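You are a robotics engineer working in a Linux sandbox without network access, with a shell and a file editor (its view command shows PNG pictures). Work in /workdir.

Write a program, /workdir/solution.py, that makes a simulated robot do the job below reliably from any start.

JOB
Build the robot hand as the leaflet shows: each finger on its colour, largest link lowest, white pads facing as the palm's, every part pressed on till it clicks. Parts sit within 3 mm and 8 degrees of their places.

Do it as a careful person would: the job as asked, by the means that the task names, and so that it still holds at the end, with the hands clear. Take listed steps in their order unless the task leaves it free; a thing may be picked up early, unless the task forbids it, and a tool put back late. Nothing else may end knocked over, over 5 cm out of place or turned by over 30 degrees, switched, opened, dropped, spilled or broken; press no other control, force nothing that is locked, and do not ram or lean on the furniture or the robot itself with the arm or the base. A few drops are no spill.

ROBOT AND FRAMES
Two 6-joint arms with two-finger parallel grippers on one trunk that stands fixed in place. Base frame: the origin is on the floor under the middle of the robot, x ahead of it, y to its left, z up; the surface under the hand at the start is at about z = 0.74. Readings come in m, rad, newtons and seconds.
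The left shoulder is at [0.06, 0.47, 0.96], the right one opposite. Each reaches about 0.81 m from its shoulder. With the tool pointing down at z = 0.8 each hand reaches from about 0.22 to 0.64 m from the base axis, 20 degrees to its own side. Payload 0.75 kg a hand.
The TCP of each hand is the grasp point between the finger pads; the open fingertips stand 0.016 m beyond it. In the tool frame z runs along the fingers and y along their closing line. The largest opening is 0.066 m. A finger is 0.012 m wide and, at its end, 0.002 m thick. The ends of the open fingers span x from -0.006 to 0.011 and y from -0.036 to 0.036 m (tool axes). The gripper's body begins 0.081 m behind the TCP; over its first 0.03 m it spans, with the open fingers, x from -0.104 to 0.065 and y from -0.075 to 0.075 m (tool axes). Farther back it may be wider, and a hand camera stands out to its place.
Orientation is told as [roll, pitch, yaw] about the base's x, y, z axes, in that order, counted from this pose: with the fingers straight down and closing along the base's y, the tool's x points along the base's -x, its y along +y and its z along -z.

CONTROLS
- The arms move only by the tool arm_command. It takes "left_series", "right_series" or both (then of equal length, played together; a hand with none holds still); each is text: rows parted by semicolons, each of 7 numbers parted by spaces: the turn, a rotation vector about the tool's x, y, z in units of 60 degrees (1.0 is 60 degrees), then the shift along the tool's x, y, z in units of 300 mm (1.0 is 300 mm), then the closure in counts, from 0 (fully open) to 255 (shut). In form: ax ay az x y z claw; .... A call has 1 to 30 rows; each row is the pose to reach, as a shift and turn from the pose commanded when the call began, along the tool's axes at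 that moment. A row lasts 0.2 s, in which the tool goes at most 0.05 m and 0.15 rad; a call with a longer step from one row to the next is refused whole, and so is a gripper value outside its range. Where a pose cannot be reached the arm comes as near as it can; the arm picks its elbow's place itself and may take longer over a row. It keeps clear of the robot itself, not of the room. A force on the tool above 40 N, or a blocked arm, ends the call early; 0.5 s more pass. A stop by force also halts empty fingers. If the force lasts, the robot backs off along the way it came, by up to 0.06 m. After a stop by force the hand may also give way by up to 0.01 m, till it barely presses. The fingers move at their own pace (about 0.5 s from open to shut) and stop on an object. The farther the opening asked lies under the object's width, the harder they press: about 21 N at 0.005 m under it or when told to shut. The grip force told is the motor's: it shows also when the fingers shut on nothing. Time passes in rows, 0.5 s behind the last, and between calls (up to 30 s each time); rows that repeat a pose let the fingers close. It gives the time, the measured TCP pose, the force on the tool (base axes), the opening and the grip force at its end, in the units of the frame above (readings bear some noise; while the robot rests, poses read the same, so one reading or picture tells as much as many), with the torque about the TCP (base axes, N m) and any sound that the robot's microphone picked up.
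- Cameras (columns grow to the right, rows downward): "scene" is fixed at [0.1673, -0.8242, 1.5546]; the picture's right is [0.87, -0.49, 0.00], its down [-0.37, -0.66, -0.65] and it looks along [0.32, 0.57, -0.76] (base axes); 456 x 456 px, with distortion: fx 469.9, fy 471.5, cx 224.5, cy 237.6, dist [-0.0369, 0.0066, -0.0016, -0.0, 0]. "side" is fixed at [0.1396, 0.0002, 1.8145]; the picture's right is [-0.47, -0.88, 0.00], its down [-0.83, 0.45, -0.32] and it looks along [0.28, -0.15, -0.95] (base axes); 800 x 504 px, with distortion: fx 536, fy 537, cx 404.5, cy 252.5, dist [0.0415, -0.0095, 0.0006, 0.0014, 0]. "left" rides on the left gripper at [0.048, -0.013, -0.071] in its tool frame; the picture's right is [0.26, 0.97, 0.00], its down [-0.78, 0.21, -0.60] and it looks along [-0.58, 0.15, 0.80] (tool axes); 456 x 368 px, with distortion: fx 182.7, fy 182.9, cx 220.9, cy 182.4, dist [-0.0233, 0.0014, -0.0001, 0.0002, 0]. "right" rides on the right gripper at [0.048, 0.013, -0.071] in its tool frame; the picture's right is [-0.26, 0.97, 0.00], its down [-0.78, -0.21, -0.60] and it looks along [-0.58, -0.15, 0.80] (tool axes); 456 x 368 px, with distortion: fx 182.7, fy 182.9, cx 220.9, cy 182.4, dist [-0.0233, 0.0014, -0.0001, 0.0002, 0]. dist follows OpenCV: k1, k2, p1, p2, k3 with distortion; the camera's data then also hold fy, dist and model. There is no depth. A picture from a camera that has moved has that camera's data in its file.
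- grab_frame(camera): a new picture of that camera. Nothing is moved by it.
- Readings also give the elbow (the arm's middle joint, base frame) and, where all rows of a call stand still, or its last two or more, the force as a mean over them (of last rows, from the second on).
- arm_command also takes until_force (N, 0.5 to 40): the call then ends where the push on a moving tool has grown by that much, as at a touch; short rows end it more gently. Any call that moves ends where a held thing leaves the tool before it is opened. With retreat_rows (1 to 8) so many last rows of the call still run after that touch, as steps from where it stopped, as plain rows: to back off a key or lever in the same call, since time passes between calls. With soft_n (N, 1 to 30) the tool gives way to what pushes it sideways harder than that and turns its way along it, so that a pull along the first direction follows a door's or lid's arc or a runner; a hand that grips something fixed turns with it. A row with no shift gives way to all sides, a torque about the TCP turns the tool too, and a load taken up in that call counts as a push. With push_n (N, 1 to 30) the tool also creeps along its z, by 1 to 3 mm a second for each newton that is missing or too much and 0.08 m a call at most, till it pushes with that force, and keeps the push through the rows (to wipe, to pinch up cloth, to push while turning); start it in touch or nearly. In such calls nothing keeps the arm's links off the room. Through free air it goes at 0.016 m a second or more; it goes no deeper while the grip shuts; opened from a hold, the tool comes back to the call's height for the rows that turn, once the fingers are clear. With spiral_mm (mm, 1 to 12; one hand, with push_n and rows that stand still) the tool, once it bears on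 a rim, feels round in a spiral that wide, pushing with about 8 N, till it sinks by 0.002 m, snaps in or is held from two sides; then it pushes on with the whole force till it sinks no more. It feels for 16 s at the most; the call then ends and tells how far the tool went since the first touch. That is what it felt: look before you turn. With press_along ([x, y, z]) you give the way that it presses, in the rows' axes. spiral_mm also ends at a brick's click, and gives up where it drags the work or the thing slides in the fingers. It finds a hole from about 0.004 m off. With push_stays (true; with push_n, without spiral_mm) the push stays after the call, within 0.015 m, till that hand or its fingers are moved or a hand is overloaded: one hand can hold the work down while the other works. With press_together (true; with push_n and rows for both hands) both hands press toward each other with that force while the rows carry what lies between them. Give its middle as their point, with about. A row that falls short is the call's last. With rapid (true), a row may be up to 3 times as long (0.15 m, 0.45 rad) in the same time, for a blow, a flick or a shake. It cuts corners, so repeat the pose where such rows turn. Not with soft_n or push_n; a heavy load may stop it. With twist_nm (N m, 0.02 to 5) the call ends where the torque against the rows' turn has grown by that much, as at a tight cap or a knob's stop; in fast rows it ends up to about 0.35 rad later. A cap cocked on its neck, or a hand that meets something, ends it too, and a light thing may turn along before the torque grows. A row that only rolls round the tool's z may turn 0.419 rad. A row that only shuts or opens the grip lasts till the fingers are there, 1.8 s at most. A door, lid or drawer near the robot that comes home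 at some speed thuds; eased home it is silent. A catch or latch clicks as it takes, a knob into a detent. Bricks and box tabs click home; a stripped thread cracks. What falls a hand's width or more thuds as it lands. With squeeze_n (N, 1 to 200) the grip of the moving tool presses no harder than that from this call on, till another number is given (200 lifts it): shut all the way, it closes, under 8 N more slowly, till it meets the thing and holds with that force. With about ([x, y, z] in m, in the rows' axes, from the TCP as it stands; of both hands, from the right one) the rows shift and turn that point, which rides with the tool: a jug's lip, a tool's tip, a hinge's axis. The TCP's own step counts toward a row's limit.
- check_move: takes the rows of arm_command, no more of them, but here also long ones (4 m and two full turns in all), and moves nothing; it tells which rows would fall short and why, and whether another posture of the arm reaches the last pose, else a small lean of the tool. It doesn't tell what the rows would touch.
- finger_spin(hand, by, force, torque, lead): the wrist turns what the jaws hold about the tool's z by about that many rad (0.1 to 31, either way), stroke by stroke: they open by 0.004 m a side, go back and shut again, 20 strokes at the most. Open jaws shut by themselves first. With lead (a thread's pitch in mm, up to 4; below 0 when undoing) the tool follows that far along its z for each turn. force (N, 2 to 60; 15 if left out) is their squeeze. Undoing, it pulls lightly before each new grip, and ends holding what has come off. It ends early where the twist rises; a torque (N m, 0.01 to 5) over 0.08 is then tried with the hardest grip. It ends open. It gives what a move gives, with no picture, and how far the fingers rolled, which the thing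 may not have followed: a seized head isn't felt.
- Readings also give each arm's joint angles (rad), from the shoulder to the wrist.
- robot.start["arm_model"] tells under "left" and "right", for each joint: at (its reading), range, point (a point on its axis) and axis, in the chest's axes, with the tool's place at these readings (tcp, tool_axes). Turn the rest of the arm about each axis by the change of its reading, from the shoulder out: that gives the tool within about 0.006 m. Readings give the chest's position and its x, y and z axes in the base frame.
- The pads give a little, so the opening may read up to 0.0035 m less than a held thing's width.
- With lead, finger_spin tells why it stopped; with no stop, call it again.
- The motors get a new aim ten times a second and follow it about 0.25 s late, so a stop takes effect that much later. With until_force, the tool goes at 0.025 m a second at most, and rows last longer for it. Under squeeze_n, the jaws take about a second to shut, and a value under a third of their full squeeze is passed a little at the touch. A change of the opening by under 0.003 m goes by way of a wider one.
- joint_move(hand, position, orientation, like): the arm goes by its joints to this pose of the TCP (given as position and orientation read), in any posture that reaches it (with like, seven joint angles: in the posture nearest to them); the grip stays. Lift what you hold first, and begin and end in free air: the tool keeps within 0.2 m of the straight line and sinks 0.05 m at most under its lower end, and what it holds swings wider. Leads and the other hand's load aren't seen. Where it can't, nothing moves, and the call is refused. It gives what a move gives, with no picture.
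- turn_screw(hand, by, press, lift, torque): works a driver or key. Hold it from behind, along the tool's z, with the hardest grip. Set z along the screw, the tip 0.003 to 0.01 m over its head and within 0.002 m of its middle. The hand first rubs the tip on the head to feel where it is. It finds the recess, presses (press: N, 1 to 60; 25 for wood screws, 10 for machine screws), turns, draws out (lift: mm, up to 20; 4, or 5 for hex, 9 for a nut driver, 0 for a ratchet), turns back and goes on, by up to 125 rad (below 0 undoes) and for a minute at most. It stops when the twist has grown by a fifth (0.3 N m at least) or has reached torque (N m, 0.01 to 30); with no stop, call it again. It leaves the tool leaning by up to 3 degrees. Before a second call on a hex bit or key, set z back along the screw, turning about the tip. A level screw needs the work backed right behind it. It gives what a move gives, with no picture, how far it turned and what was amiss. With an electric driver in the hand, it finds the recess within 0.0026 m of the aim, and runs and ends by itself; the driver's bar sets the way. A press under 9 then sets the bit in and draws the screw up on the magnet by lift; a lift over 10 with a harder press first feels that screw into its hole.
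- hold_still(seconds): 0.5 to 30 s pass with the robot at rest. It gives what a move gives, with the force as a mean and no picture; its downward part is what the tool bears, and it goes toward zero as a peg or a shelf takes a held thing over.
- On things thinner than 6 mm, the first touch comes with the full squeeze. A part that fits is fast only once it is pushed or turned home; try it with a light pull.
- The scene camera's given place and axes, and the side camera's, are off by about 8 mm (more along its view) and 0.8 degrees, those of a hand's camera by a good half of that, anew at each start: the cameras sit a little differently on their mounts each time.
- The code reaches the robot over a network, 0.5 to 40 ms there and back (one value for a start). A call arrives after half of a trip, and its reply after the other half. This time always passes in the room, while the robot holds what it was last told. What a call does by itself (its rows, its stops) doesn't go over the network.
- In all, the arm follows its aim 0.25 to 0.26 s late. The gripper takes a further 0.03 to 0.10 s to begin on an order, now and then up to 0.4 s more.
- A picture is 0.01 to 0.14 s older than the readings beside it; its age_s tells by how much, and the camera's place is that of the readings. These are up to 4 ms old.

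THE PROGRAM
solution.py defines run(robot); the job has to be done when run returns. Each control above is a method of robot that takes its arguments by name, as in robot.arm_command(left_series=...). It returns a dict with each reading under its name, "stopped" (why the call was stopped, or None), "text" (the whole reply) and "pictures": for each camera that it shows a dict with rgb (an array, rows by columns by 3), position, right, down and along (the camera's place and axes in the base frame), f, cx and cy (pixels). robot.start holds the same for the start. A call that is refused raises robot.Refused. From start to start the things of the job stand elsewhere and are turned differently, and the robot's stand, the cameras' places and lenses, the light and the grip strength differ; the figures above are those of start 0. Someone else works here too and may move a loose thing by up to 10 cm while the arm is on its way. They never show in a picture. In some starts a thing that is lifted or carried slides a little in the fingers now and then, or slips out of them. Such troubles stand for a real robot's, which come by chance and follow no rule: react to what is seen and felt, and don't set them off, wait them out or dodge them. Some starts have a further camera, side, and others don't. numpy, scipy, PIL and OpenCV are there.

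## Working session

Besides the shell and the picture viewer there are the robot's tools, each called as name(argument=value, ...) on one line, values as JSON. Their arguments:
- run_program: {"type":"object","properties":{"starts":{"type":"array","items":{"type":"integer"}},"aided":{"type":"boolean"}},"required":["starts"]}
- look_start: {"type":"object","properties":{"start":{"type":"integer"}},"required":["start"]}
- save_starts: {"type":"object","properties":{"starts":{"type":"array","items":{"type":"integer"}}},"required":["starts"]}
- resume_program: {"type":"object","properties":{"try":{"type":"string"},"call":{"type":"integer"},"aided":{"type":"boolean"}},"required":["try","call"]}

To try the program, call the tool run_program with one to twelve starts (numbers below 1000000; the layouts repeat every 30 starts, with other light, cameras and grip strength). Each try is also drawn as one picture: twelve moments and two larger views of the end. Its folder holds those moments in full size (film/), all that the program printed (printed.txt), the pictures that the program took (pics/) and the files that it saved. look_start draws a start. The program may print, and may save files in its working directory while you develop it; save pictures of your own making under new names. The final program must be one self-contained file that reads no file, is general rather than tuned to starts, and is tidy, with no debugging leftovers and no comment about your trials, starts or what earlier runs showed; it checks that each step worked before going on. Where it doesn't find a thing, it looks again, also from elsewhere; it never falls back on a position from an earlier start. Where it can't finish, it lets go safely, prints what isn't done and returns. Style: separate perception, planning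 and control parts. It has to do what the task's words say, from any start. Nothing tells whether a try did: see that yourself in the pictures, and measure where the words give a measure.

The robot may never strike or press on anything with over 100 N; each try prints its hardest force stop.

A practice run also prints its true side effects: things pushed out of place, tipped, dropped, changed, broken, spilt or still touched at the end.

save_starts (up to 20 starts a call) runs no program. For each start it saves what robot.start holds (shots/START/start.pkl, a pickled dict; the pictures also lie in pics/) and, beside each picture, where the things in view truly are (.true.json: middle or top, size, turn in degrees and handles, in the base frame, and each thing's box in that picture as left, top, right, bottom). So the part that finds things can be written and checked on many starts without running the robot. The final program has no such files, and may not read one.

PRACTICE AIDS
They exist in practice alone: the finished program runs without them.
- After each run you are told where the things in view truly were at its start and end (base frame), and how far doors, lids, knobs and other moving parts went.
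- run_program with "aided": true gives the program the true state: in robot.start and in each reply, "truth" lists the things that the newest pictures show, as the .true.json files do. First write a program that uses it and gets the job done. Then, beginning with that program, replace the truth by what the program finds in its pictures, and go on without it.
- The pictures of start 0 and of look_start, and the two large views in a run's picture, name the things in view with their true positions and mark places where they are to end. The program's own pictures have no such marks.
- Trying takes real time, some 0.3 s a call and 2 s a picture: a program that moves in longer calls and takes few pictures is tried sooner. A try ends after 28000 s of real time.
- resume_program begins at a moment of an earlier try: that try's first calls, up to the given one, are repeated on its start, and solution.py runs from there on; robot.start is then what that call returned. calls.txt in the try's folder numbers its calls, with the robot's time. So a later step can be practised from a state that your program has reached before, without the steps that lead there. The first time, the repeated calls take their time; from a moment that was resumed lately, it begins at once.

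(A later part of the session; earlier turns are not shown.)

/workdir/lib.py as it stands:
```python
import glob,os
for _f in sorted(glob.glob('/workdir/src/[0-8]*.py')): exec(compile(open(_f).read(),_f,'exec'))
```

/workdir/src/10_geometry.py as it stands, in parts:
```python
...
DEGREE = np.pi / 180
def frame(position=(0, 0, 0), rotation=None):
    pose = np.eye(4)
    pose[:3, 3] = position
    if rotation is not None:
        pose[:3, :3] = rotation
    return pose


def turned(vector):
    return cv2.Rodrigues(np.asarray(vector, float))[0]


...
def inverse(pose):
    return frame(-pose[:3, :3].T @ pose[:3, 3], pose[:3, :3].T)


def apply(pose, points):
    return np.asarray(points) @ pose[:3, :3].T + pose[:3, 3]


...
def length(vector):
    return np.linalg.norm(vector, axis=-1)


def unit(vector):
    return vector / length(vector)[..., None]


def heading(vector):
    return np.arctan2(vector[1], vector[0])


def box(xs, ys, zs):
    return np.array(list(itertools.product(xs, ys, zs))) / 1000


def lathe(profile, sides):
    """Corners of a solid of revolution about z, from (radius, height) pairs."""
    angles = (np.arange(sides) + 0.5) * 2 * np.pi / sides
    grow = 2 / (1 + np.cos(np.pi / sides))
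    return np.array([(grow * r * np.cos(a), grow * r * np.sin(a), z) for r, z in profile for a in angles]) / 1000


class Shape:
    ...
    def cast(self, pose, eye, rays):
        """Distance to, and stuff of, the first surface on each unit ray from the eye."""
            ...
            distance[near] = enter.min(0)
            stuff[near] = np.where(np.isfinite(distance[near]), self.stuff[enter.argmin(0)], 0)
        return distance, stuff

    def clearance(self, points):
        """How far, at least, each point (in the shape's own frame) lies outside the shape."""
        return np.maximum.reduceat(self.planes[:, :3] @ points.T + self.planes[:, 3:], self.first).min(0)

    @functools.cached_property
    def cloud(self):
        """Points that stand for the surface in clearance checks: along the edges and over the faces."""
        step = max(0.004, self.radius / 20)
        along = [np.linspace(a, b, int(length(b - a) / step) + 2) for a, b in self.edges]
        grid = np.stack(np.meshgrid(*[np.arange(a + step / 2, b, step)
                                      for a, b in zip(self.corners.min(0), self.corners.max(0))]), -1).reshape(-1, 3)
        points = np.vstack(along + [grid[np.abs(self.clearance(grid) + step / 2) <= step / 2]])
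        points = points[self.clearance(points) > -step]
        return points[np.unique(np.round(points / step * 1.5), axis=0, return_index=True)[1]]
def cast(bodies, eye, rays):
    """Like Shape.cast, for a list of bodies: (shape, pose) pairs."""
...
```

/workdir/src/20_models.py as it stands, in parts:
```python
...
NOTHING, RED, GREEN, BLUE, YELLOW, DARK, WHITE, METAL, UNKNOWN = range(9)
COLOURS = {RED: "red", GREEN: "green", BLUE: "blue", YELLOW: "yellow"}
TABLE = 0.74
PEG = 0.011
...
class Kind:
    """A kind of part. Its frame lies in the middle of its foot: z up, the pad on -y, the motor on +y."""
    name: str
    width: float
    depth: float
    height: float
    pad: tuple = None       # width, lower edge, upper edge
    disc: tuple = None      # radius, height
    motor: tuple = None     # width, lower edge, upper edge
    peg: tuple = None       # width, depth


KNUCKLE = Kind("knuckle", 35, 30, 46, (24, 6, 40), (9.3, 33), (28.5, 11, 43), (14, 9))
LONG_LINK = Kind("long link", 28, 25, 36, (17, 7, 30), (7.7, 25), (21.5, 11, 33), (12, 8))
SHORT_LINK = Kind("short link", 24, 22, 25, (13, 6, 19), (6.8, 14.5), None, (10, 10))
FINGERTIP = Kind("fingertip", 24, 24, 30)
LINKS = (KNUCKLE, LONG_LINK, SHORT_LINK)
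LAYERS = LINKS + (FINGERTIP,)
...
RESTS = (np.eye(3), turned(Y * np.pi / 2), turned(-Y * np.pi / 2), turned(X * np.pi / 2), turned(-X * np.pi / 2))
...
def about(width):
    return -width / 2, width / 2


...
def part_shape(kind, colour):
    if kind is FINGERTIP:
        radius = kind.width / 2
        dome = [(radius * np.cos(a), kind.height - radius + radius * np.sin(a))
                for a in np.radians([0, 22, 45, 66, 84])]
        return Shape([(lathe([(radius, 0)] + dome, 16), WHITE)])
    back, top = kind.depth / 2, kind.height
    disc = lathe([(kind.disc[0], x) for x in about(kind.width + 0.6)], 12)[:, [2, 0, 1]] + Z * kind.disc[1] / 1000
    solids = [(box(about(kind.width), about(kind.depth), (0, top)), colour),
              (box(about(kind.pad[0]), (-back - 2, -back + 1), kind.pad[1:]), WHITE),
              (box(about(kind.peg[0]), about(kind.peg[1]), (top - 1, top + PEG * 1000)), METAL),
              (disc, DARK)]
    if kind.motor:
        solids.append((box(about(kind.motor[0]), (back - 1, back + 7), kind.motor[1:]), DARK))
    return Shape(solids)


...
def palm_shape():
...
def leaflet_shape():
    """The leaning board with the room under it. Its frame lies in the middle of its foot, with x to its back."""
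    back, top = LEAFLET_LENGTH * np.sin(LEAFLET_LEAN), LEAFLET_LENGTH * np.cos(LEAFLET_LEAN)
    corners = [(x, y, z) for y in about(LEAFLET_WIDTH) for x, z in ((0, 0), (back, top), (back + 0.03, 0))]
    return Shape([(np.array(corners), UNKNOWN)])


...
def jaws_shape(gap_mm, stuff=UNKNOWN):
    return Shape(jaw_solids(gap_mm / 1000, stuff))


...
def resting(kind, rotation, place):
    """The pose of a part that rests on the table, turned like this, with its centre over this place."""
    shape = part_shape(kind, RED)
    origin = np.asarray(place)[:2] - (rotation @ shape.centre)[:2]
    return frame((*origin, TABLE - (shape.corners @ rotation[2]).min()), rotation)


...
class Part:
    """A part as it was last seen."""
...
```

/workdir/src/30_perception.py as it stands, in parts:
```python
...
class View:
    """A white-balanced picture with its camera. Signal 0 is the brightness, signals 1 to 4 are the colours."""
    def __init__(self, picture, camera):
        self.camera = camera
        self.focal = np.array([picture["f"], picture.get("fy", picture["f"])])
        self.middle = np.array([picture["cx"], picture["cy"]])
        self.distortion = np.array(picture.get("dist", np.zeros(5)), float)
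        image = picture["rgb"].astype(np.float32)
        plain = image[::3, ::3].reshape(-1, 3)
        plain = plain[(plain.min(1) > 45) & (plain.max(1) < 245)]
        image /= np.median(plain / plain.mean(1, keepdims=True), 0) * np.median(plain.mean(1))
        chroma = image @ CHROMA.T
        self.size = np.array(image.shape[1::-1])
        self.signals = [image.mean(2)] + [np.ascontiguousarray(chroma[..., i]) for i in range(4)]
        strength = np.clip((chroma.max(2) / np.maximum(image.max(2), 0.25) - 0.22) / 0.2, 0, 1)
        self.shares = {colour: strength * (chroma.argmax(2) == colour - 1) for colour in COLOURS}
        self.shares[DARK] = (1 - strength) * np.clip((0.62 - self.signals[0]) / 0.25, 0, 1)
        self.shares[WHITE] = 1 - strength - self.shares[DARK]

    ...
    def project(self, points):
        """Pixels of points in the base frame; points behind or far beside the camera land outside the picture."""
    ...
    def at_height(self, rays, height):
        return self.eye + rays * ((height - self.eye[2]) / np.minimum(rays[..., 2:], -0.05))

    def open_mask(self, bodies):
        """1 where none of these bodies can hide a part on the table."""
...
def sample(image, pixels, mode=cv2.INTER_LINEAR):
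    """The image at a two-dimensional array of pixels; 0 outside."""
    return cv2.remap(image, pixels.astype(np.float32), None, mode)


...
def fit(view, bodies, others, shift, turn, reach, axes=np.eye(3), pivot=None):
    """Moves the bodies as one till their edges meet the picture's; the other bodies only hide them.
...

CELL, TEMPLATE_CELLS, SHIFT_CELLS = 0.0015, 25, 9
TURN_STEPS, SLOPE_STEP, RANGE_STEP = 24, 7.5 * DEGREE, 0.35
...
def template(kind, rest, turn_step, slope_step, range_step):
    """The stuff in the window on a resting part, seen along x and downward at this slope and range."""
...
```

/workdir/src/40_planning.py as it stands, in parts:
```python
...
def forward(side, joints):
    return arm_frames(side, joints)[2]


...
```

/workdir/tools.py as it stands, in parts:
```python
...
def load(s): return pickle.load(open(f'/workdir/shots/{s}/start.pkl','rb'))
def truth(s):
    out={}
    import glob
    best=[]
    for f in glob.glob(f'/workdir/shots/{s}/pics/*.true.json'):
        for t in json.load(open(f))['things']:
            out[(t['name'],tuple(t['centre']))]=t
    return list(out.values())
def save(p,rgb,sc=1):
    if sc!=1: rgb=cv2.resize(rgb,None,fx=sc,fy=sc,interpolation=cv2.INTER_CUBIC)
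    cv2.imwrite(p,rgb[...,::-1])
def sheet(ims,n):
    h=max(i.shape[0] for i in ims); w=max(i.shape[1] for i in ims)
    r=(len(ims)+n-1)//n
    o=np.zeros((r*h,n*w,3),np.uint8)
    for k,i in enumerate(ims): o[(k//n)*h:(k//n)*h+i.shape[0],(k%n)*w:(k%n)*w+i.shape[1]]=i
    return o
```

View /workdir/v/a.png

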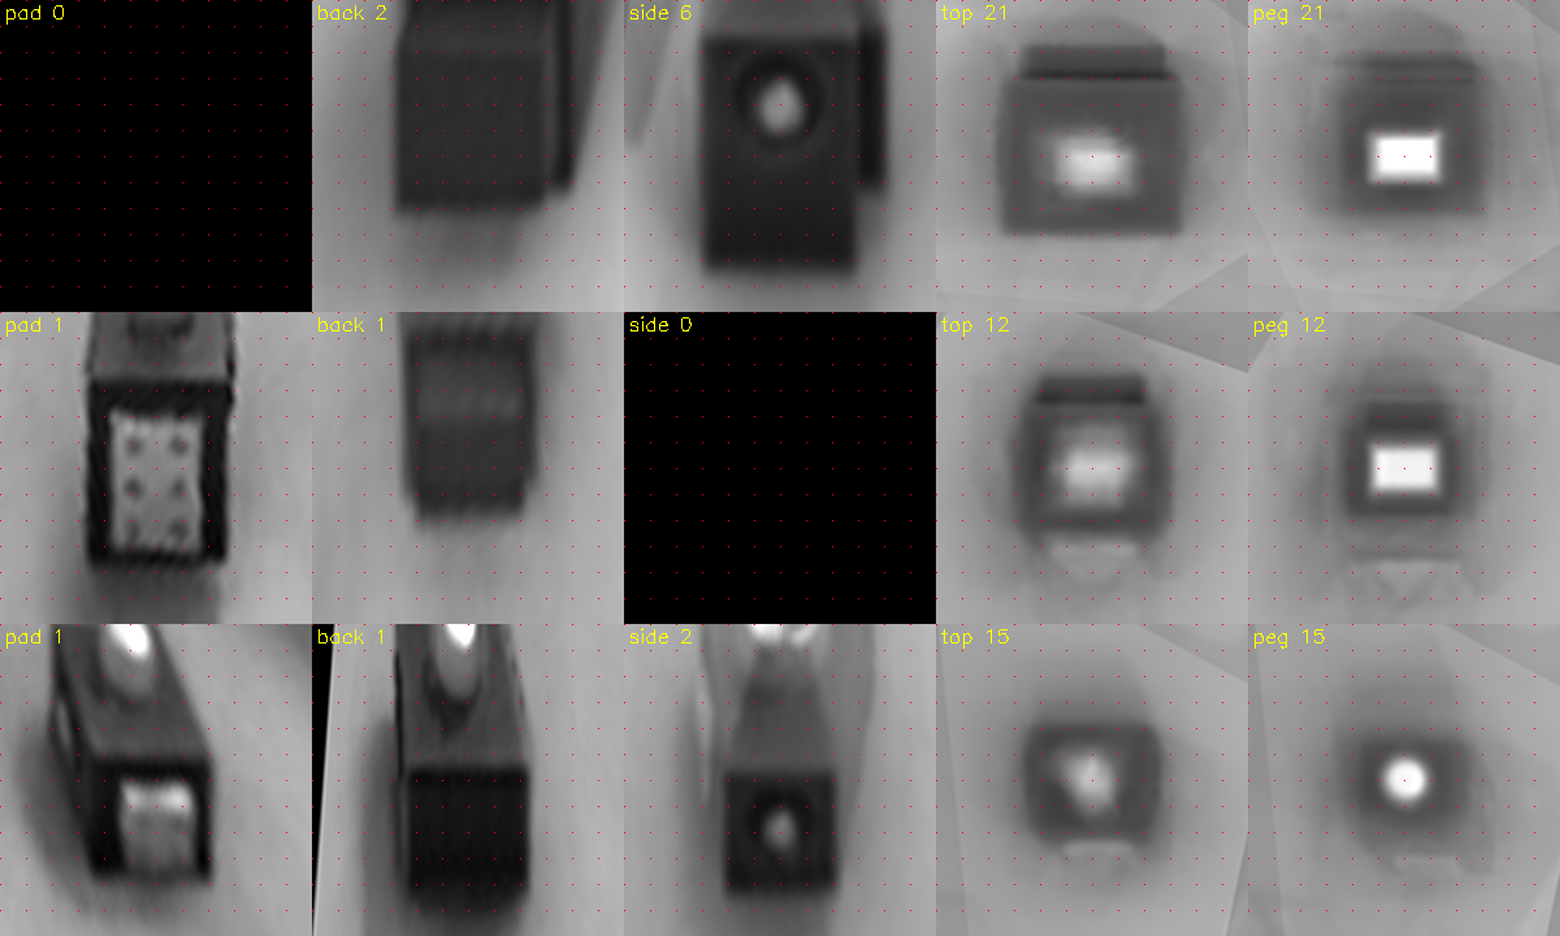

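```bash
cd /workdir; python - <<'E'
import re
p='src/10_geometry.py'; s=open(p).read()
s=s.replace('''    @functools.cached_property
    def cloud(self):''','''    def normals(self, points):
        """The outward normals at points on the surface."""
        return self.planes[np.abs(self.planes[:, :3] @ points.T + self.planes[:, 3:]).argmin(0), :3]

    @functools.cached_property
    def cloud(self):''')
open(p,'w').write(s)
p='src/20_models.py'; s=open(p).read()
s=s.replace('''KNUCKLE = Kind("knuckle", 35, 30, 46, (24, 6, 40), (9.3, 33), (28.5, 11, 43), (14, 9))
LONG_LINK = Kind("long link", 28, 25, 36, (17, 7, 30), (7.7, 25), (21.5, 11, 33), (12, 8))
SHORT_LINK = Kind("short link", 24, 22, 25, (13, 6, 19), (6.8, 14.5), None, (10, 10))''','''KNUCKLE = Kind("knuckle", 35, 30, 46, (24, 6, 40), (9.3, 33), (28.5, 11, 43), (14, 9))
LONG_LINK = Kind("long link", 28, 25, 36, (17.5, 5, 31), (7.7, 25), (21.5, 11, 33), (13, 9))
SHORT_LINK = Kind("short link", 24, 22, 25, (14, 5, 20), (6.5, 13.5), None, (9.5,))''')
s=s.replace("peg: tuple = None       # width, depth","peg: tuple = None       # width and depth, or the diameter")
s=s.replace('''    disc = lathe([(kind.disc[0], x) for x in about(kind.width + 0.6)], 12)[:, [2, 0, 1]] + Z * kind.disc[1] / 1000
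    solids = [(box(about(kind.width), about(kind.depth), (0, top)), colour),
              (box(about(kind.pad[0]), (-back - 2, -back + 1), kind.pad[1:]), WHITE),
              (box(about(kind.peg[0]), about(kind.peg[1]), (top - 1, top + PEG * 1000)), METAL),
              (disc, DARK)]
''','''    ends = top - 1, top + PEG * 1000
    peg = box(*map(about, kind.peg), ends) if len(kind.peg) == 2 else lathe([(kind.peg[0] / 2, z) for z in ends], 8)
    solids = [(box(about(kind.width), about(kind.depth), (0, top)), colour),
              (box(about(kind.pad[0]), (-back - 2, -back + 1), kind.pad[1:]), WHITE), (peg, METAL)]
    for radius, width, sides, stuff in ((kind.disc[0], 0.4, 12, DARK), (kind.disc[0] * 0.47, 0.6, 6, METAL)):
        disc = lathe([(radius, x) for x in about(kind.width + width)], sides)[:, [2, 0, 1]]
        solids.append((disc + Z * kind.disc[1] / 1000, stuff))
''')
open(p,'w').write(s)
p='src/30_perception.py'; s=open(p).read()
s=s.replace("        self.size = np.array(image.shape[1::-1])\n","        self.image, self.size = image, np.array(image.shape[1::-1])\n")
a=s.index('CELL, TEMPLATE_CELLS')
s=s[:a]+'''CELL, TEMPLATE_CELLS, SHIFT_CELLS = 0.002, 19, 7
TURN_STEPS, SLOPE_STEP, RANGE_STEP = 24, 7.5 * DEGREE, 0.35
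SIGHT_HEIGHT, SIGHT_RANGE = 0.02, 0.56
PAINTS = {RED: (1.24, 0.42, 0.36), GREEN: (0.35, 0.92, 0.44), BLUE: (0.4, 0.68, 1.3), YELLOW: (1.52, 1.24, 0.27)}
GREYS = np.array([0, 0, 0, 0, 0, 0.42, 1.6, 1.55])      # of each stuff from above, the table's being 1


def window(eye, point, cells):
    """A square of points round this one, four to a cell, that faces the eye and stands upright in its sight."""
    along = unit(point - eye)
    across = unit(np.cross(along, Z) - 1e-9 * Y)
    steps = (np.arange(4 * cells + 2) - 2 * cells - 0.5) * CELL / 2
    return point + steps[None, :, None] * across + steps[:, None, None] * np.cross(along, across)


def to_cells(image):
    return cv2.resize(image.astype(np.float32), None, fx=0.5, fy=0.5, interpolation=cv2.INTER_AREA)


@functools.cache
def templates(kind, rest, slope_step, range_step):
    """How a resting part looks in a window, for each turn step: its paint, and its grey less the table's."""
    along = np.sin(slope_step * SLOPE_STEP) * X - np.cos(slope_step * SLOPE_STEP) * Z
    point, distance = Z * (TABLE + SIGHT_HEIGHT), np.exp(range_step * RANGE_STEP)
    eye, shape = point - along * distance, part_shape(kind, RED)
    points = window(eye, point, TEMPLATE_CELLS)
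    rays = unit(points - eye).reshape(-1, 3)
    ground = eye + rays * (TABLE - eye[2]) / np.minimum(rays[:, 2:], -0.05)
    looks = []
    for step in range(1 if kind is FINGERTIP and rest == 0 else TURN_STEPS):
        rotation = turned(Z * step * 2 * np.pi / TURN_STEPS) @ RESTS[rest]
        centre = apply(resting(kind, rotation, point), shape.centre)
        place = point + along * (centre[2] - point[2]) / along[2]
        pose = resting(kind, rotation, place)
        depth, stuff = shape.cast(pose, eye, rays)
        hit = stuff > 0
        light = 0.57 + 0.43 * shape.normals(apply(inverse(pose), eye + rays[hit] * depth[hit, None])) @ rotation[2]
        look = np.zeros((len(rays), 2))
        look[:, 1] = -0.3 * np.exp(-(length((ground - place)[:, :2]) / (kind.width / 1000)) ** 2)
        look[hit] = np.column_stack([light * (stuff[hit] == RED), light * GREYS[stuff[hit]] - 1])
        looks.append(cv2.GaussianBlur(to_cells(look.reshape(*points.shape[:2], 2)), (0, 0), 2.2 * distance))
    return np.array(looks).reshape(len(looks), -1, 2)


def seeds(view, mask):
    """Places on the table where a colour, or a white spot, stands out, as (colour, point) pairs."""
    cell = 0.004
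    steps = np.arange(-SIGHT_RANGE, SIGHT_RANGE, cell, dtype=np.float32)
    points = np.dstack([*np.meshgrid(steps + view.eye[0], steps + view.eye[1]),
                        np.full((len(steps),) * 2, TABLE + SIGHT_HEIGHT)])
    pixels, sight = view.project(points).astype(np.float32), points - view.eye
    distance = length(sight)
    usable = (sample(mask, pixels) > 0.9) & (distance < SIGHT_RANGE) & (sight[..., 2] < -0.4 * distance)

    def blurred(image, width):
        return cv2.GaussianBlur(image, (0, 0), width / cell)

    maps = {colour: blurred(sample(view.shares[colour] * mask, pixels), 0.009) - 0.15 for colour in COLOURS}
    light = sample(view.signals[0], pixels)
    grey = usable * sample(view.shares[WHITE], pixels) + 1e-6
    around = blurred(light * grey, 0.018) / blurred(grey, 0.018)
    maps[WHITE] = blurred(grey * (light / (around + 1e-6) - 1), 0.005) - 0.06
    return [(colour, point) for colour, peaks in maps.items()
            for point in points[usable & (peaks > 0) & (peaks == cv2.dilate(peaks, np.ones((5, 5))))]]


def evidence_at(view, mask, colour, point):
    """The window at the point as the templates have it, and each cell's weight, for every shift of a template."""
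    pixels = view.project(window(view.eye, point, TEMPLATE_CELLS + SHIFT_CELLS)).astype(np.float32)
    image, weight = sample(view.image, pixels, cv2.INTER_CUBIC), sample(mask, pixels)
    foreign = sum(sample(view.shares[other], pixels) for other in COLOURS if other != colour)
    plain = weight * sample(view.shares[WHITE], pixels) > 0.8
    image /= np.percentile(image[plain].mean(1), 65) if plain.sum() > 200 else 1
    if colour == WHITE:
        amounts = np.dstack([0 * weight, image.mean(2)])
    else:
        amounts = image @ np.linalg.pinv([PAINTS[colour], np.ones(3)])
    amounts = (amounts - (0, 1)) * (1 - foreign[..., None])
    cells = to_cells(np.dstack([amounts, weight * (1 - 0.7 * foreign)]))
    shifted = np.lib.stride_tricks.sliding_window_view(cells, (2 * TEMPLATE_CELLS + 1,) * 2, (0, 1))
    return np.moveaxis(shifted, 2, 0).reshape(3, (2 * SHIFT_CELLS + 1) ** 2, -1)


def recognise(view, mask, colour, point, rests):
    """The part that best explains the picture near the point, how much it explains, and that as a share of its due."""
    paint, grey, weight = evidence_at(view, mask, colour, point)
    paint, grey = paint * weight, grey * weight
    sight = point - view.eye
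    slope, distance = round(np.arccos(-unit(sight)[2]) / SLOPE_STEP), round(np.log(length(sight)) / RANGE_STEP)
    found = []
    for kind in [FINGERTIP] if colour == WHITE else LINKS:
        for rest in rests[:2 if kind is FINGERTIP else None]:
            looks = templates(kind, rest, slope, distance)
            energy = looks[..., 0] ** 2 * PAINT_WEIGHT + looks[..., 1] ** 2
            gains = 2 * (paint @ looks[..., 0].T * PAINT_WEIGHT + grey @ looks[..., 1].T) - weight @ energy.T
            shift, step = np.unravel_index(gains.argmax(), gains.shape)
            found.append((gains.max(), gains.max() / energy[step].sum(), kind, rest, shift, step, gains.max(0)))
    gain, share, kind, rest, shift, step, by_turn = max(found, key=lambda match: match[0])
    rotation = turned(Z * (heading(sight) + step * 2 * np.pi / TURN_STEPS)) @ RESTS[rest]
    height = apply(resting(kind, rotation, point), part_shape(kind, RED).centre)[2]
    aim = to_cells(window(view.eye, point, SHIFT_CELLS)).reshape(-1, 3)[shift]
    part = Part(kind, colour, resting(kind, rotation, view.at_height(unit(aim - view.eye), height)))
    if len(by_turn) == TURN_STEPS:
        part.votes = np.roll(by_turn, 1 - step).reshape(4, -1)[:, :3].max(1) - gain
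    part.kinds = [round(float(f[0] - gain), 1) for f in found]
    return gain, share, part

PAINT_WEIGHT = 1.5

def find_parts(view, mask, fixtures, rests, possible):
    """The loose parts in this view, at places that are possible; the fixtures are the bodies that may hide them."""
    matches = [recognise(view, mask, colour, point, rests) for colour, point in seeds(view, mask) if possible(point)]
    parts = []
    for _, share, part in sorted(matches, key=lambda match: -match[0]):
        if share > 0.2 and all(length((part.centre - other.centre)[:2]) > 0.022 for other in parts):
            distance = length(part.centre - view.eye)
            free = sample(mask, view.project(apply(part.pose, part.shape.corners))[None]).mean()
            part.weight = share * (0.1 + free ** 6) / distance ** 2
            part.share = share
            parts.append(part)
    return parts
'''
open(p,'w').write(s)
E
cat > t22.py <<'E'
from lib import *; from tools import *; import time,sys
np.set_printoptions(linewidth=200,suppress=True,precision=1)
cal=pickle.load(open('cal.pkl','rb')); NAMES={v:k for k,v in COLOURS.items()}
rows=[]; bad=[]; T=[]
for s in (0,3,9,18,6):
    err,palm,lf,V=cal[s]; tr=truth(s); seen=np.zeros(16,int)
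    def possible(p): d=p-palm[:3,3]; return -.22<d[0]<.4 and abs(d[1])<.58
    for h,i,q,eye,pic in V:
        t0=time.time(); Tt=forward(h,q+err[h]); v=View(pic,Tt@eye); fx=[(jaws_shape(66),Tt),(palm_shape(),palm),(leaflet_shape(),lf)]; m=v.open_mask(fx)
        P=find_parts(v,m,fx,[0],possible); T.append(time.time()-t0)
        for p in P:
            d=[length((p.centre-t['centre'])[:2]) for t in tr]; k=np.argmin(d); t=tr[k]; dist=length(p.centre-v.eye)
            dy=(np.degrees(heading(p.pose[:3,0]))-t['yaw']+180)%360-180 if p.kind is not FINGERTIP else 0
            st='false' if d[k]>.028 else 'kind' if t['name']!=str(p) else 'yaw' if abs(dy)>25 else 'ok'
            rows.append((st,p.kind.name,dist,d[k],dy,p.share,p.weight,np.sort(p.votes)[-2],np.sort(p.kinds+[-999])[-2])); seen[k]+=st=='ok'
            if st!='ok' and p.share>.4:
                im=np.clip(cv2.resize(sample(pic['rgb'],v.project(window(v.eye,p.centre,22))),None,fx=1.4,fy=1.4)*1.4,0,255).astype(np.uint8)
                cv2.putText(im,'%s %s %.2f'%(st,p.kind.name[:2],dist),(1,10),0,.36,(0,0,0)); cv2.putText(im,'%.2f %.1f %.1f'%(p.share,rows[-1][-2],rows[-1][-1]),(1,122),0,.36,(0,0,0)); bad.append(im)
    print(s,'seen',seen)
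print('time',np.mean(T),np.median(T)); save('v/a.png',sheet(bad[:112],14))
for k in LAYERS:
  for st in ('ok','yaw','kind','false'):
    r=np.array([x[2:] for x in rows if x[0]==st and x[1]==k.name])
    if len(r): print(k.name,st,len(r),'pos',1000*np.percentile(r[:,1],[50,90]),'yaw',np.percentile(np.abs(r[:,2]),[50,90]),'share',100*np.percentile(r[:,3],[10,50,90,100]),'vote',np.percentile(r[:,5],[0,10,50,90]),'kind',np.percentile(r[:,6],[0,10,50,90]))
E
export OMP_NUM_THREADS=1 OPENBLAS_NUM_THREADS=1; time python t22.py
```

```text
0 seen [13 12 12 12  8 14  8  9 12  9  9 13  9  8  7 11]
3 seen [14 10 12  8  9 13 12 12 12  9 13 10  7 13 11 11]
9 seen [12 14  8 11  9 11 11 10  3  8  5 10  5 12  6  9]
18 seen [14 12 18 13  7 15  8 16 10 11  9 11 15 18  1 11]
6 seen [15 11 14  9 17 19 13 19 12 11 11  7  9 12 14 10]
time 0.43376686713274787 0.3428957462310791
knuckle ok 212 pos [ 5.5 11.4] yaw [3.6 7.7] share [ 54.4  85.5 109.5 135.3] vote [-92.7 -81.4 -47.8 -14.7] kind [-234.5 -163.9 -101.7  -36.5]
knuckle yaw 13 pos [ 6.4 15.7] yaw [176.1 179.2] share [24.9 59.9 76.6 84.5] vote [-36.2 -16.5  -5.1  -3.3] kind [-127.  -115.2  -59.6   -6.5]
knuckle kind 5 pos [15.2 18.7] yaw [ 93.2 101.4] share [35.3 63.2 67.8 68.4] vote [-30.  -27.8 -14.   -7.1] kind [-29.5 -26.1 -10.4  -0.1]
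knuckle false 3 pos [31.5 37.7] yaw [115.2 155.6] share [29.7 41.7 43.2 43.6] vote [-75.1 -68.1 -40.2 -37.7] kind [-65.8 -60.8 -40.6 -26.4]
long link ok 242 pos [3.8 8.7] yaw [4.3 8.4] share [ 42.3  76.6  92.8 114.9] vote [-50.8 -36.6 -24.3  -4.5] kind [-85.8 -67.3 -41.5 -17.8]
long link yaw 24 pos [ 4.7 12.8] yaw [175.7 177.9] share [31.7 49.5 77.5 81.5] vote [-18.6 -12.1  -6.5  -0.8] kind [-56.3 -47.1 -29.4  -5.6]
long link kind 13 pos [ 6.4 19.3] yaw [10.6 93.4] share [ 23.1  46.1  92.9 131.8] vote [-46.3 -32.1  -7.8  -4.2] kind [-19.6 -13.5  -5.2  -0.6]
short link ok 202 pos [ 5.1 13.1] yaw [3.8 8. ] share [ 51.4  72.7  87.6 108.2] vote [-24.6 -14.4  -6.8  -1.2] kind [-136.8  -97.4  -73.3  -46.7]
short link yaw 28 pos [ 5.9 17.4] yaw [140.7 178.4] share [38.4 57.2 80.3 87.8] vote [-6.2 -3.6 -0.7 -0.1] kind [-106.5  -98.9  -48.8   -8.4]
short link kind 6 pos [13.8 20.9] yaw [ 96.7 144.9] share [ 32.6  62.8 102.9 107.3] vote [-17.2 -12.6  -5.6  -2.3] kind [-24.8 -19.9 -10.4  -8. ]
short link false 4 pos [32.2 54.5] yaw [ 54. 153.] share [37.5 56.9 81.  87.2] vote [-14.4 -11.9  -4.6  -1. ] kind [-75.3 -69.1 -36.7 -10.7]
fingertip ok 222 pos [ 5.3 13.3] yaw [0. 0.] share [ 68.7 114.  154.1 199.4] vote [0. 0. 0. 0.] kind [-999. -999. -999. -999.]
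fingertip kind 47 pos [23.5 26.6] yaw [0. 0.] share [ 35.3  86.6 178.9 241.6] vote [0. 0. 0. 0.] kind [-999. -999. -999. -999.]
fingertip false 353 pos [ 81.8 196.9] yaw [0. 0.] share [ 24.2  59.3 209.9 354. ] vote [0. 0. 0. 0.] kind [-999. -999. -999. -999.]
real	1m16.899s
user	1m13.523s
sys	0m0.794s
```

View /workdir/v/a.png

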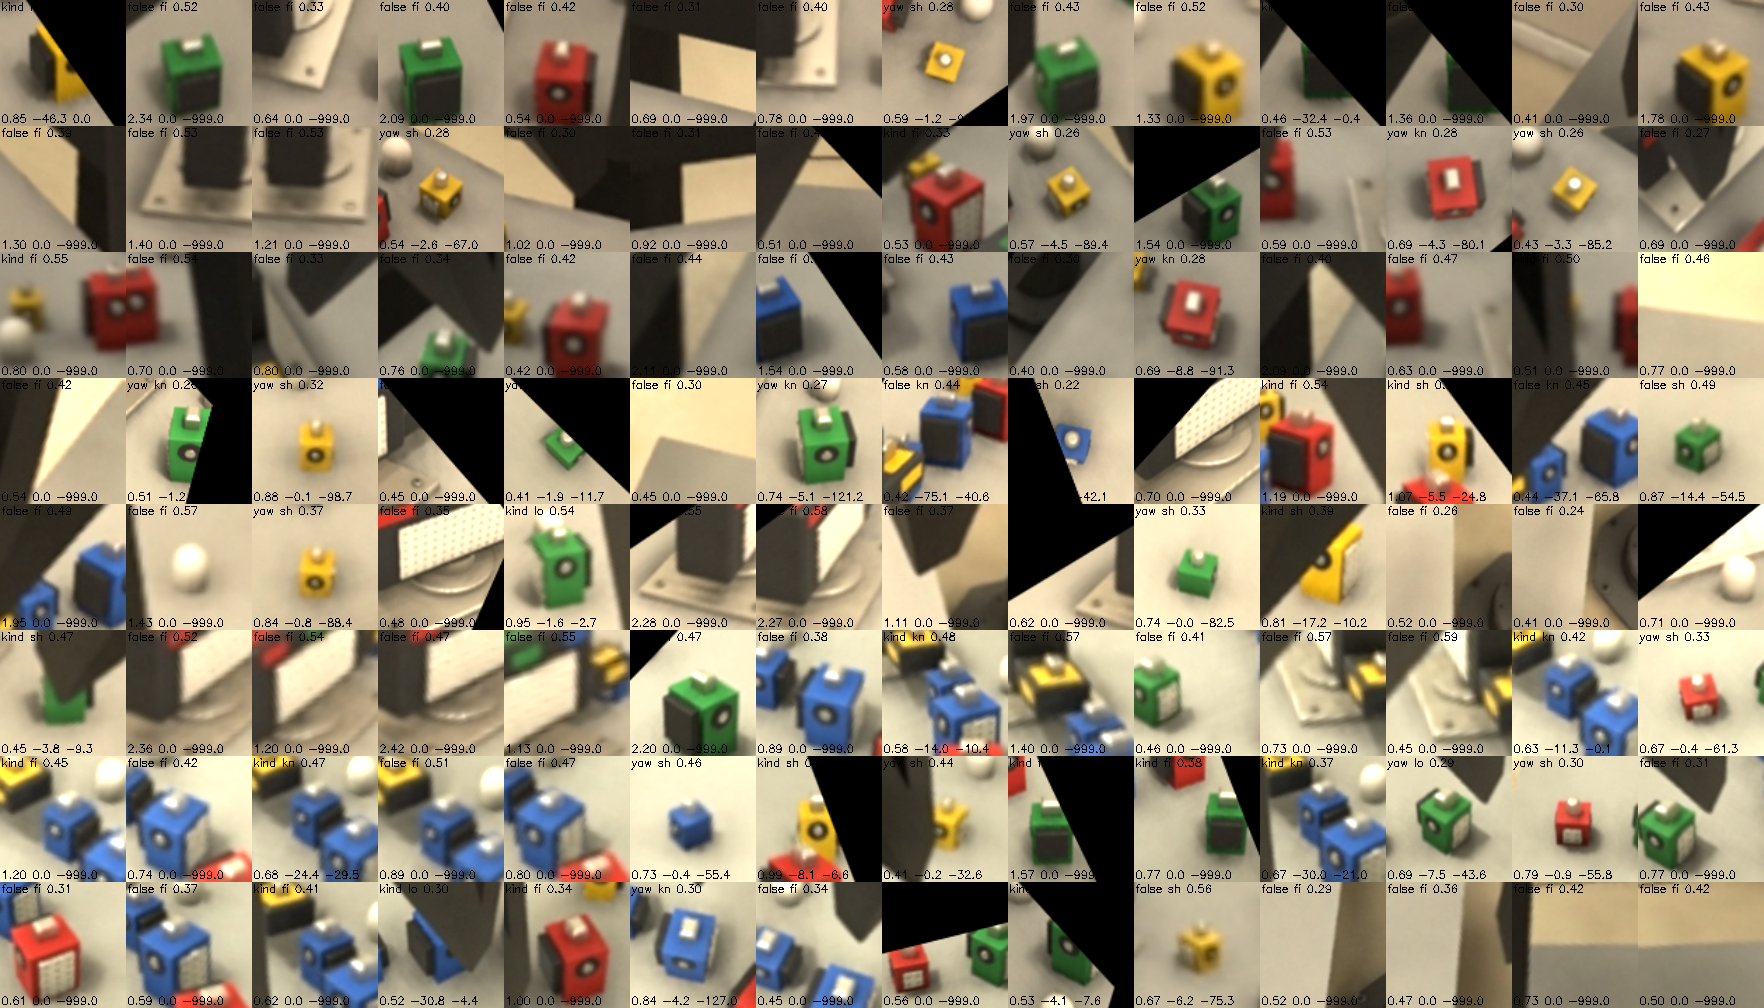

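```bash
cd /workdir; python - <<'E'
p='src/30_perception.py'; s=open(p).read()
a=s.index('CELL, TEMPLATE_CELLS')
b=s.index('def seeds(view, mask):'); c=s.index('def evidence_at(')
seeds=s[b:c]
s=s[:a]+'''CELL, TEMPLATE_CELLS, SHIFT_CELLS = 0.002, 19, 7
TURN_STEPS, SLOPE_STEP, RANGE_STEP = 24, 7.5 * DEGREE, 0.35
SIGHT_HEIGHT, SIGHT_RANGE = 0.02, 0.56
PAINTS = {RED: (1.24, 0.42, 0.36), GREEN: (0.35, 0.92, 0.44), BLUE: (0.4, 0.68, 1.3), YELLOW: (1.52, 1.24, 0.27)}
GREYS = np.array([0, 0, 0, 0, 0, 0.42, 1.6, 1.55])      # of each stuff seen from above, the table's being 1
PAINT_GAIN = 1.2


def window(eye, point, cells):
    """A square of points round this one, four to a cell, that faces the eye and stands upright in its sight."""
    along = unit(point - eye)
    across = unit(np.cross(along, Z) - 1e-9 * Y)
    steps = (np.arange(4 * cells + 2) - 2 * cells - 0.5) * CELL / 2
    return point + steps[None, :, None] * across + steps[:, None, None] * np.cross(along, across)


def to_cells(image):
    return cv2.resize(image.astype(np.float32), None, fx=0.5, fy=0.5, interpolation=cv2.INTER_AREA)


def drawn(kind, pose, eye, points):
    """How a part would look in a window. For each point: paint, grey less the table's, and nearness to the part."""
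    shape, rays = part_shape(kind, RED), unit(points - eye).reshape(-1, 3)
    centre = apply(pose, shape.centre)
    depth, stuff = shape.cast(pose, eye, rays)
    hit, look = stuff > 0, np.zeros((len(rays), 3), np.float32)
    if centre[2] < TABLE + 0.035:
        ground = eye + rays * (TABLE - eye[2]) / np.minimum(rays[:, 2:], -0.05)
        look[:, 1] = -0.3 * np.exp(-(length((ground - centre)[:, :2]) / (kind.width / 1000)) ** 2)
    light = 0.57 + 0.43 * shape.normals(apply(inverse(pose), eye + rays[hit] * depth[hit, None])) @ pose[2, :3]
    look[hit] = np.column_stack([PAINT_GAIN * light * (stuff[hit] == RED), light * GREYS[stuff[hit]] - 1, hit[hit]])
    look = look.reshape(points.shape)
    look[..., 2] = cv2.dilate(look[..., 2], np.ones((9, 9)))
    return cv2.GaussianBlur(look, (0, 0), 4.4 * length(centre - eye))


def seen(view, mask, colour, points):
    """What the picture has in a window. For each point: paint, grey less the table's, and how much it counts."""
    pixels = view.project(points).astype(np.float32)
    image, weight = sample(view.image, pixels, cv2.INTER_CUBIC), sample(mask, pixels)
    foreign = sum(sample(view.shares[other], pixels) for other in COLOURS if other != colour)
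    plain = weight * sample(view.shares[WHITE], pixels) > 0.8
    image /= np.percentile(image[plain].mean(1), 65) if plain.sum() > 200 else 1
    if colour == WHITE:
        return np.dstack([0.6 * foreign, (image.mean(2) - 1) * (1 - foreign), weight])
    amounts = image @ np.linalg.pinv([PAINTS[colour], np.ones(3)]) * (PAINT_GAIN, 1) - (0, 1)
    return np.dstack([amounts * (1 - foreign[..., None]), weight * (1 - 0.7 * foreign)])


def likeness(evidence, look):
    """How much of the evidence a look explains, and how alike the two are round the part (1 at best)."""
    weight, found, due = evidence[..., 2:], evidence[..., :2], look[..., :2]
    product = (weight * found * due).sum()
    spread = (weight * look[..., 2:] * found ** 2).sum() * (due ** 2).sum()
    return 2 * product - (weight * due ** 2).sum(), product / max(np.sqrt(spread), 0.7 * (due ** 2).sum())


@functools.cache
def templates(kind, rest, slope_step, range_step):
    """A resting part as drawn for each turn step, seen along x and downward at this slope and range."""
    along = np.sin(slope_step * SLOPE_STEP) * X - np.cos(slope_step * SLOPE_STEP) * Z
    point = Z * (TABLE + SIGHT_HEIGHT)
    eye = point - along * np.exp(range_step * RANGE_STEP)
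    looks = []
    for step in range(1 if kind is FINGERTIP and rest == 0 else TURN_STEPS):
        rotation = turned(Z * step * 2 * np.pi / TURN_STEPS) @ RESTS[rest]
        height = apply(resting(kind, rotation, point), part_shape(kind, RED).centre)[2]
        pose = resting(kind, rotation, point + along * (height - point[2]) / along[2])
        looks.append(to_cells(drawn(kind, pose, eye, window(eye, point, TEMPLATE_CELLS))))
    return np.array(looks, np.float16).reshape(len(looks), -1, 3)


'''+seeds+'''def recognise(view, mask, colour, point, rests):
    """The part that best explains the picture near the point, and how much it explains."""
    cells = to_cells(seen(view, mask, colour, window(view.eye, point, TEMPLATE_CELLS + SHIFT_CELLS)))
    shifted = np.lib.stride_tricks.sliding_window_view(cells, (2 * TEMPLATE_CELLS + 1,) * 2, (0, 1))
    shifted = np.moveaxis(shifted, 2, 0).reshape(3, (2 * SHIFT_CELLS + 1) ** 2, -1)
    paint, grey = shifted[:2] * shifted[2]
    sight = point - view.eye
    slope, distance = round(np.arccos(-unit(sight)[2]) / SLOPE_STEP), round(np.log(length(sight)) / RANGE_STEP)
    found = []
    for kind in [FINGERTIP] if colour == WHITE else LINKS:
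        for rest in rests[:2 if kind is FINGERTIP else None]:
            looks = templates(kind, rest, slope, distance).astype(np.float32)
            its_paint, its_grey = looks[..., :2].T.copy()
            gains = 2 * (paint @ its_paint + grey @ its_grey) - shifted[2] @ (its_paint ** 2 + its_grey ** 2)
            shift, step = np.unravel_index(gains.argmax(), gains.shape)
            found.append((gains.max(), kind, rest, shift, step, looks[step], gains.max(0)))
    gain, kind, rest, shift, step, look, by_turn = max(found, key=lambda match: match[0])
    rotation = turned(Z * (heading(sight) + step * 2 * np.pi / TURN_STEPS)) @ RESTS[rest]
    height = apply(resting(kind, rotation, point), part_shape(kind, RED).centre)[2]
    aim = to_cells(window(view.eye, point, SHIFT_CELLS)).reshape(-1, 3)[shift]
    part = Part(kind, colour, resting(kind, rotation, view.at_height(unit(aim - view.eye), height)))
    part.weight = likeness(shifted[:, shift].T, look)[1]
    if len(by_turn) == TURN_STEPS:
        part.votes = np.roll(by_turn, 1 - step).reshape(4, -1)[:, :3].max(1) - gain
    return gain, part


def find_parts(view, mask, places, rests):
    """The loose parts that the view shows at these seeds. Their weights tell how good a look it gives of them."""
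    matches = [recognise(view, mask, colour, point, rests) for colour, point in places]
    parts = []
    for _, part in sorted(matches, key=lambda match: -match[0]):
        if part.weight > 0.5 and all(length((part.centre - other.centre)[:2]) > 0.022 for other in parts):
            parts.append(part)
    for part in parts:
        free = sample(mask, view.project(apply(part.pose, part.shape.corners))[None]).mean()
        part.share = part.weight; part.free = free
        part.weight = part.weight ** 4 * (0.1 + free ** 6) / length(part.centre - view.eye) ** 2
    return parts


def quarter_turned(part, quarters):
    """The part's pose, turned about the upright through its middle by quarter turns."""
    middle = apply(part.pose, Z * part.kind.height / 2000)
    return frame(middle, turned(Z * quarters * np.pi / 2)) @ frame(-middle) @ part.pose


def examine(view, mask, part, others):
    """Fits a standing part from near by in each of its quarter turns. Gives the poses and how much each explains."""
    points = window(view.eye, part.centre, TEMPLATE_CELLS)
    evidence = seen(view, mask, part.colour, points)
    poses, gains = [], []
    for quarters in range(1 if part.kind is FINGERTIP else 4):
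        pose = quarter_turned(part, quarters)
        motion, _ = fit(view, [(part.shape, pose)], others, shift=(0.004, 0.004, 0.002), turn=(0.005, 0.005, 0.12), reach=4)
        poses.append(motion @ pose)
        gains.append(likeness(evidence, drawn(part.kind, poses[-1], view.eye, points))[0] / 4)
    return poses, np.array(gains)
'''
open(p,'w').write(s)
E
cat > t22.py <<'E'
from lib import *; from tools import *; import time,sys
np.set_printoptions(linewidth=200,suppress=True,precision=1)
cal=pickle.load(open('cal.pkl','rb')); NAMES={v:k for k,v in COLOURS.items()}
rows=[]; bad=[]; T=[]; EX=[]
for s in (0,3,9,18,6):
    err,palm,lf,V=cal[s]; tr=truth(s); seen_=np.zeros(16,int)
    def possible(p): d=p-palm[:3,3]; return -.22<d[0]<.4 and abs(d[1])<.58
    for h,i,q,eye,pic in V:
        t0=time.time(); Tt=forward(h,q+err[h]); v=View(pic,Tt@eye); fx=[(jaws_shape(66),Tt),(palm_shape(),palm),(leaflet_shape(),lf)]; m=v.open_mask(fx)
        P=find_parts(v,m,[x for x in seeds(v,m) if possible(x[1])],[0]); T.append(time.time()-t0)
        for p in P:
            d=[length((p.centre-t['centre'])[:2]) for t in tr]; k=np.argmin(d); t=tr[k]; dist=length(p.centre-v.eye)
            dy=(np.degrees(heading(p.pose[:3,0]))-t['yaw']+180)%360-180 if p.kind is not FINGERTIP else 0
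            st='false' if d[k]>.028 else 'kind' if t['name']!=str(p) else 'yaw' if abs(dy)>25 else 'ok'
            rows.append((st,p.kind.name,dist,d[k],dy,p.share,p.weight,np.sort(p.votes)[-2])); seen_[k]+=st=='ok'
            if dist<.3 and st in('ok','yaw') and p.kind is not FINGERTIP and p.free>.9:
                ps,g=examine(v,m,p,fx+[o.body for o in P if o is not p]); dy2=(np.degrees(heading(ps[g.argmax()][:3,0]))-t['yaw']+180)%360-180
                EX.append((p.kind.name,abs(dy)<25,abs(dy2)<25,np.sort(g)[-2]-g.max(),dy2))
            if st!='ok' and p.share>.65:
                im=np.clip(cv2.resize(sample(pic['rgb'],v.project(window(v.eye,p.centre,22))),None,fx=1.4,fy=1.4)*1.4,0,255).astype(np.uint8)
                cv2.putText(im,'%s %s %.2f'%(st,p.kind.name[:2],dist),(1,10),0,.36,(0,0,0)); cv2.putText(im,'%.2f %.1f w%.1f'%(p.share,rows[-1][-1],p.weight),(1,122),0,.36,(0,0,0)); bad.append(im)
    print(s,'seen',seen_)
print('time',np.mean(T),np.median(T)); save('v/a.png',sheet(bad[:112],14))
for k in LAYERS:
  for st in ('ok','yaw','kind','false'):
    r=np.array([x[2:] for x in rows if x[0]==st and x[1]==k.name])
    if len(r): print(k.name,st,len(r),'pos',1000*np.percentile(r[:,1],[50,90]),'share',100*np.percentile(r[:,3],[0,10,50,90,100]),'vote',np.percentile(r[:,5],[0,10,50,90]))
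  e=np.array([x[1:] for x in EX if x[0]==k.name],float)
  if len(e): print('  examine',len(e),e[:,:2].sum(0),'ok margins',np.percentile(e[e[:,1]>0,2],[0,50,90,100]),'bad',e[e[:,1]==0,2],'yaw',np.percentile(np.abs(e[e[:,1]>0,3]),[50,90,100]))
E
export OMP_NUM_THREADS=1 OPENBLAS_NUM_THREADS=1; time python t22.py
```

```text
0 seen [13 12 12 11  8 13  8  9 12  9  9 13 10  8  7 11]
3 seen [14 10 13  7  9 12 12 11 12 10 14  9  7 13 11 11]
9 seen [12 12  8 11  8  9 11 10  3  8  4  9  5 12  6  8]
18 seen [14 12 17 13  7 14  8 16 10 11  8  9 15 18  1 11]
6 seen [15 10 14  9 16 17 13 19 12 11 11  7  9 12 14 10]
time 0.42839241588816923 0.3181133270263672
knuckle ok 211 pos [ 5.5 11.5] share [50.2 84.2 96.4 98.2 99.4] vote [-92.8 -80.  -47.6 -14.5]
knuckle yaw 9 pos [ 8.6 18.4] share [79.7 79.8 95.1 97.1 98.2] vote [-36.2 -18.   -4.   -2.3]
knuckle kind 3 pos [15.3 19.8] share [83.3 83.6 85.1 86.8 87.3] vote [-30.7 -29.4 -24.2 -16.5]
knuckle false 2 pos [30.6 31.3] share [70.1 70.4 71.7 72.9 73.2] vote [-73.  -69.4 -55.  -40.5]
  examine 55 [50. 55.] ok margins [-73.  -36.1 -12.3  -0.7] bad [] yaw [0.6 2.6 6.3]
long link ok 233 pos [3.8 8.7] share [52.6 85.9 95.9 97.8 99.5] vote [-50.1 -36.7 -25.2  -4.8]
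long link yaw 20 pos [ 4.7 10.8] share [52.  61.8 93.  94.9 96.6] vote [-13.8 -10.9  -5.7  -1.8]
long link kind 8 pos [ 6.7 18.7] share [57.4 60.9 69.9 92.5 95.4] vote [-31.  -30.5 -19.8  -2.9]
long link false 1 pos [46.5 46.5] share [50.1 50.1 50.1 50.1 50.1] vote [-7.8 -7.8 -7.8 -7.8]
  examine 40 [33. 35.] ok margins [-52.9 -30.  -11.   -1.3] bad [-1.7 -3.2 -3.9 -6.8 -7.2] yaw [ 0.7  4.  11. ]
short link ok 201 pos [ 5.1 13.1] share [52.2 92.8 96.4 98.  99.2] vote [-24.7 -14.3  -6.5  -1.3]
short link yaw 25 pos [ 5.3 15.8] share [52.6 65.9 94.2 97.9 98.2] vote [-6.2 -3.5 -0.8 -0.2]
short link kind 6 pos [13.8 20.9] share [51.5 59.  79.7 92.6 95.1] vote [-16.2 -12.1  -5.2  -2. ]
short link false 4 pos [32.2 54.5] share [53.4 59.8 84.4 96.4 97.5] vote [-13.5 -11.4  -4.9  -1.2]
  examine 47 [40. 42.] ok margins [-23.   -8.9  -2.5  -0.1] bad [-1.2 -6.2 -4.3 -1.5 -0.4] yaw [1.7 3.2 6.4]
fingertip ok 214 pos [ 5.3 13. ] share [ 50.   74.2  91.4 103.8 115.2] vote [0. 0. 0. 0.]
fingertip kind 16 pos [24.  26.7] share [ 50.   52.5  58.1  74.2 101.5] vote [0. 0. 0. 0.]
fingertip false 454 pos [ 88.9 219.7] share [ 50.1  52.5  66.3  88.3 120.8] vote [0. 0. 0. 0.]
real	1m44.540s
user	1m42.213s
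sys	0m0.803s
```

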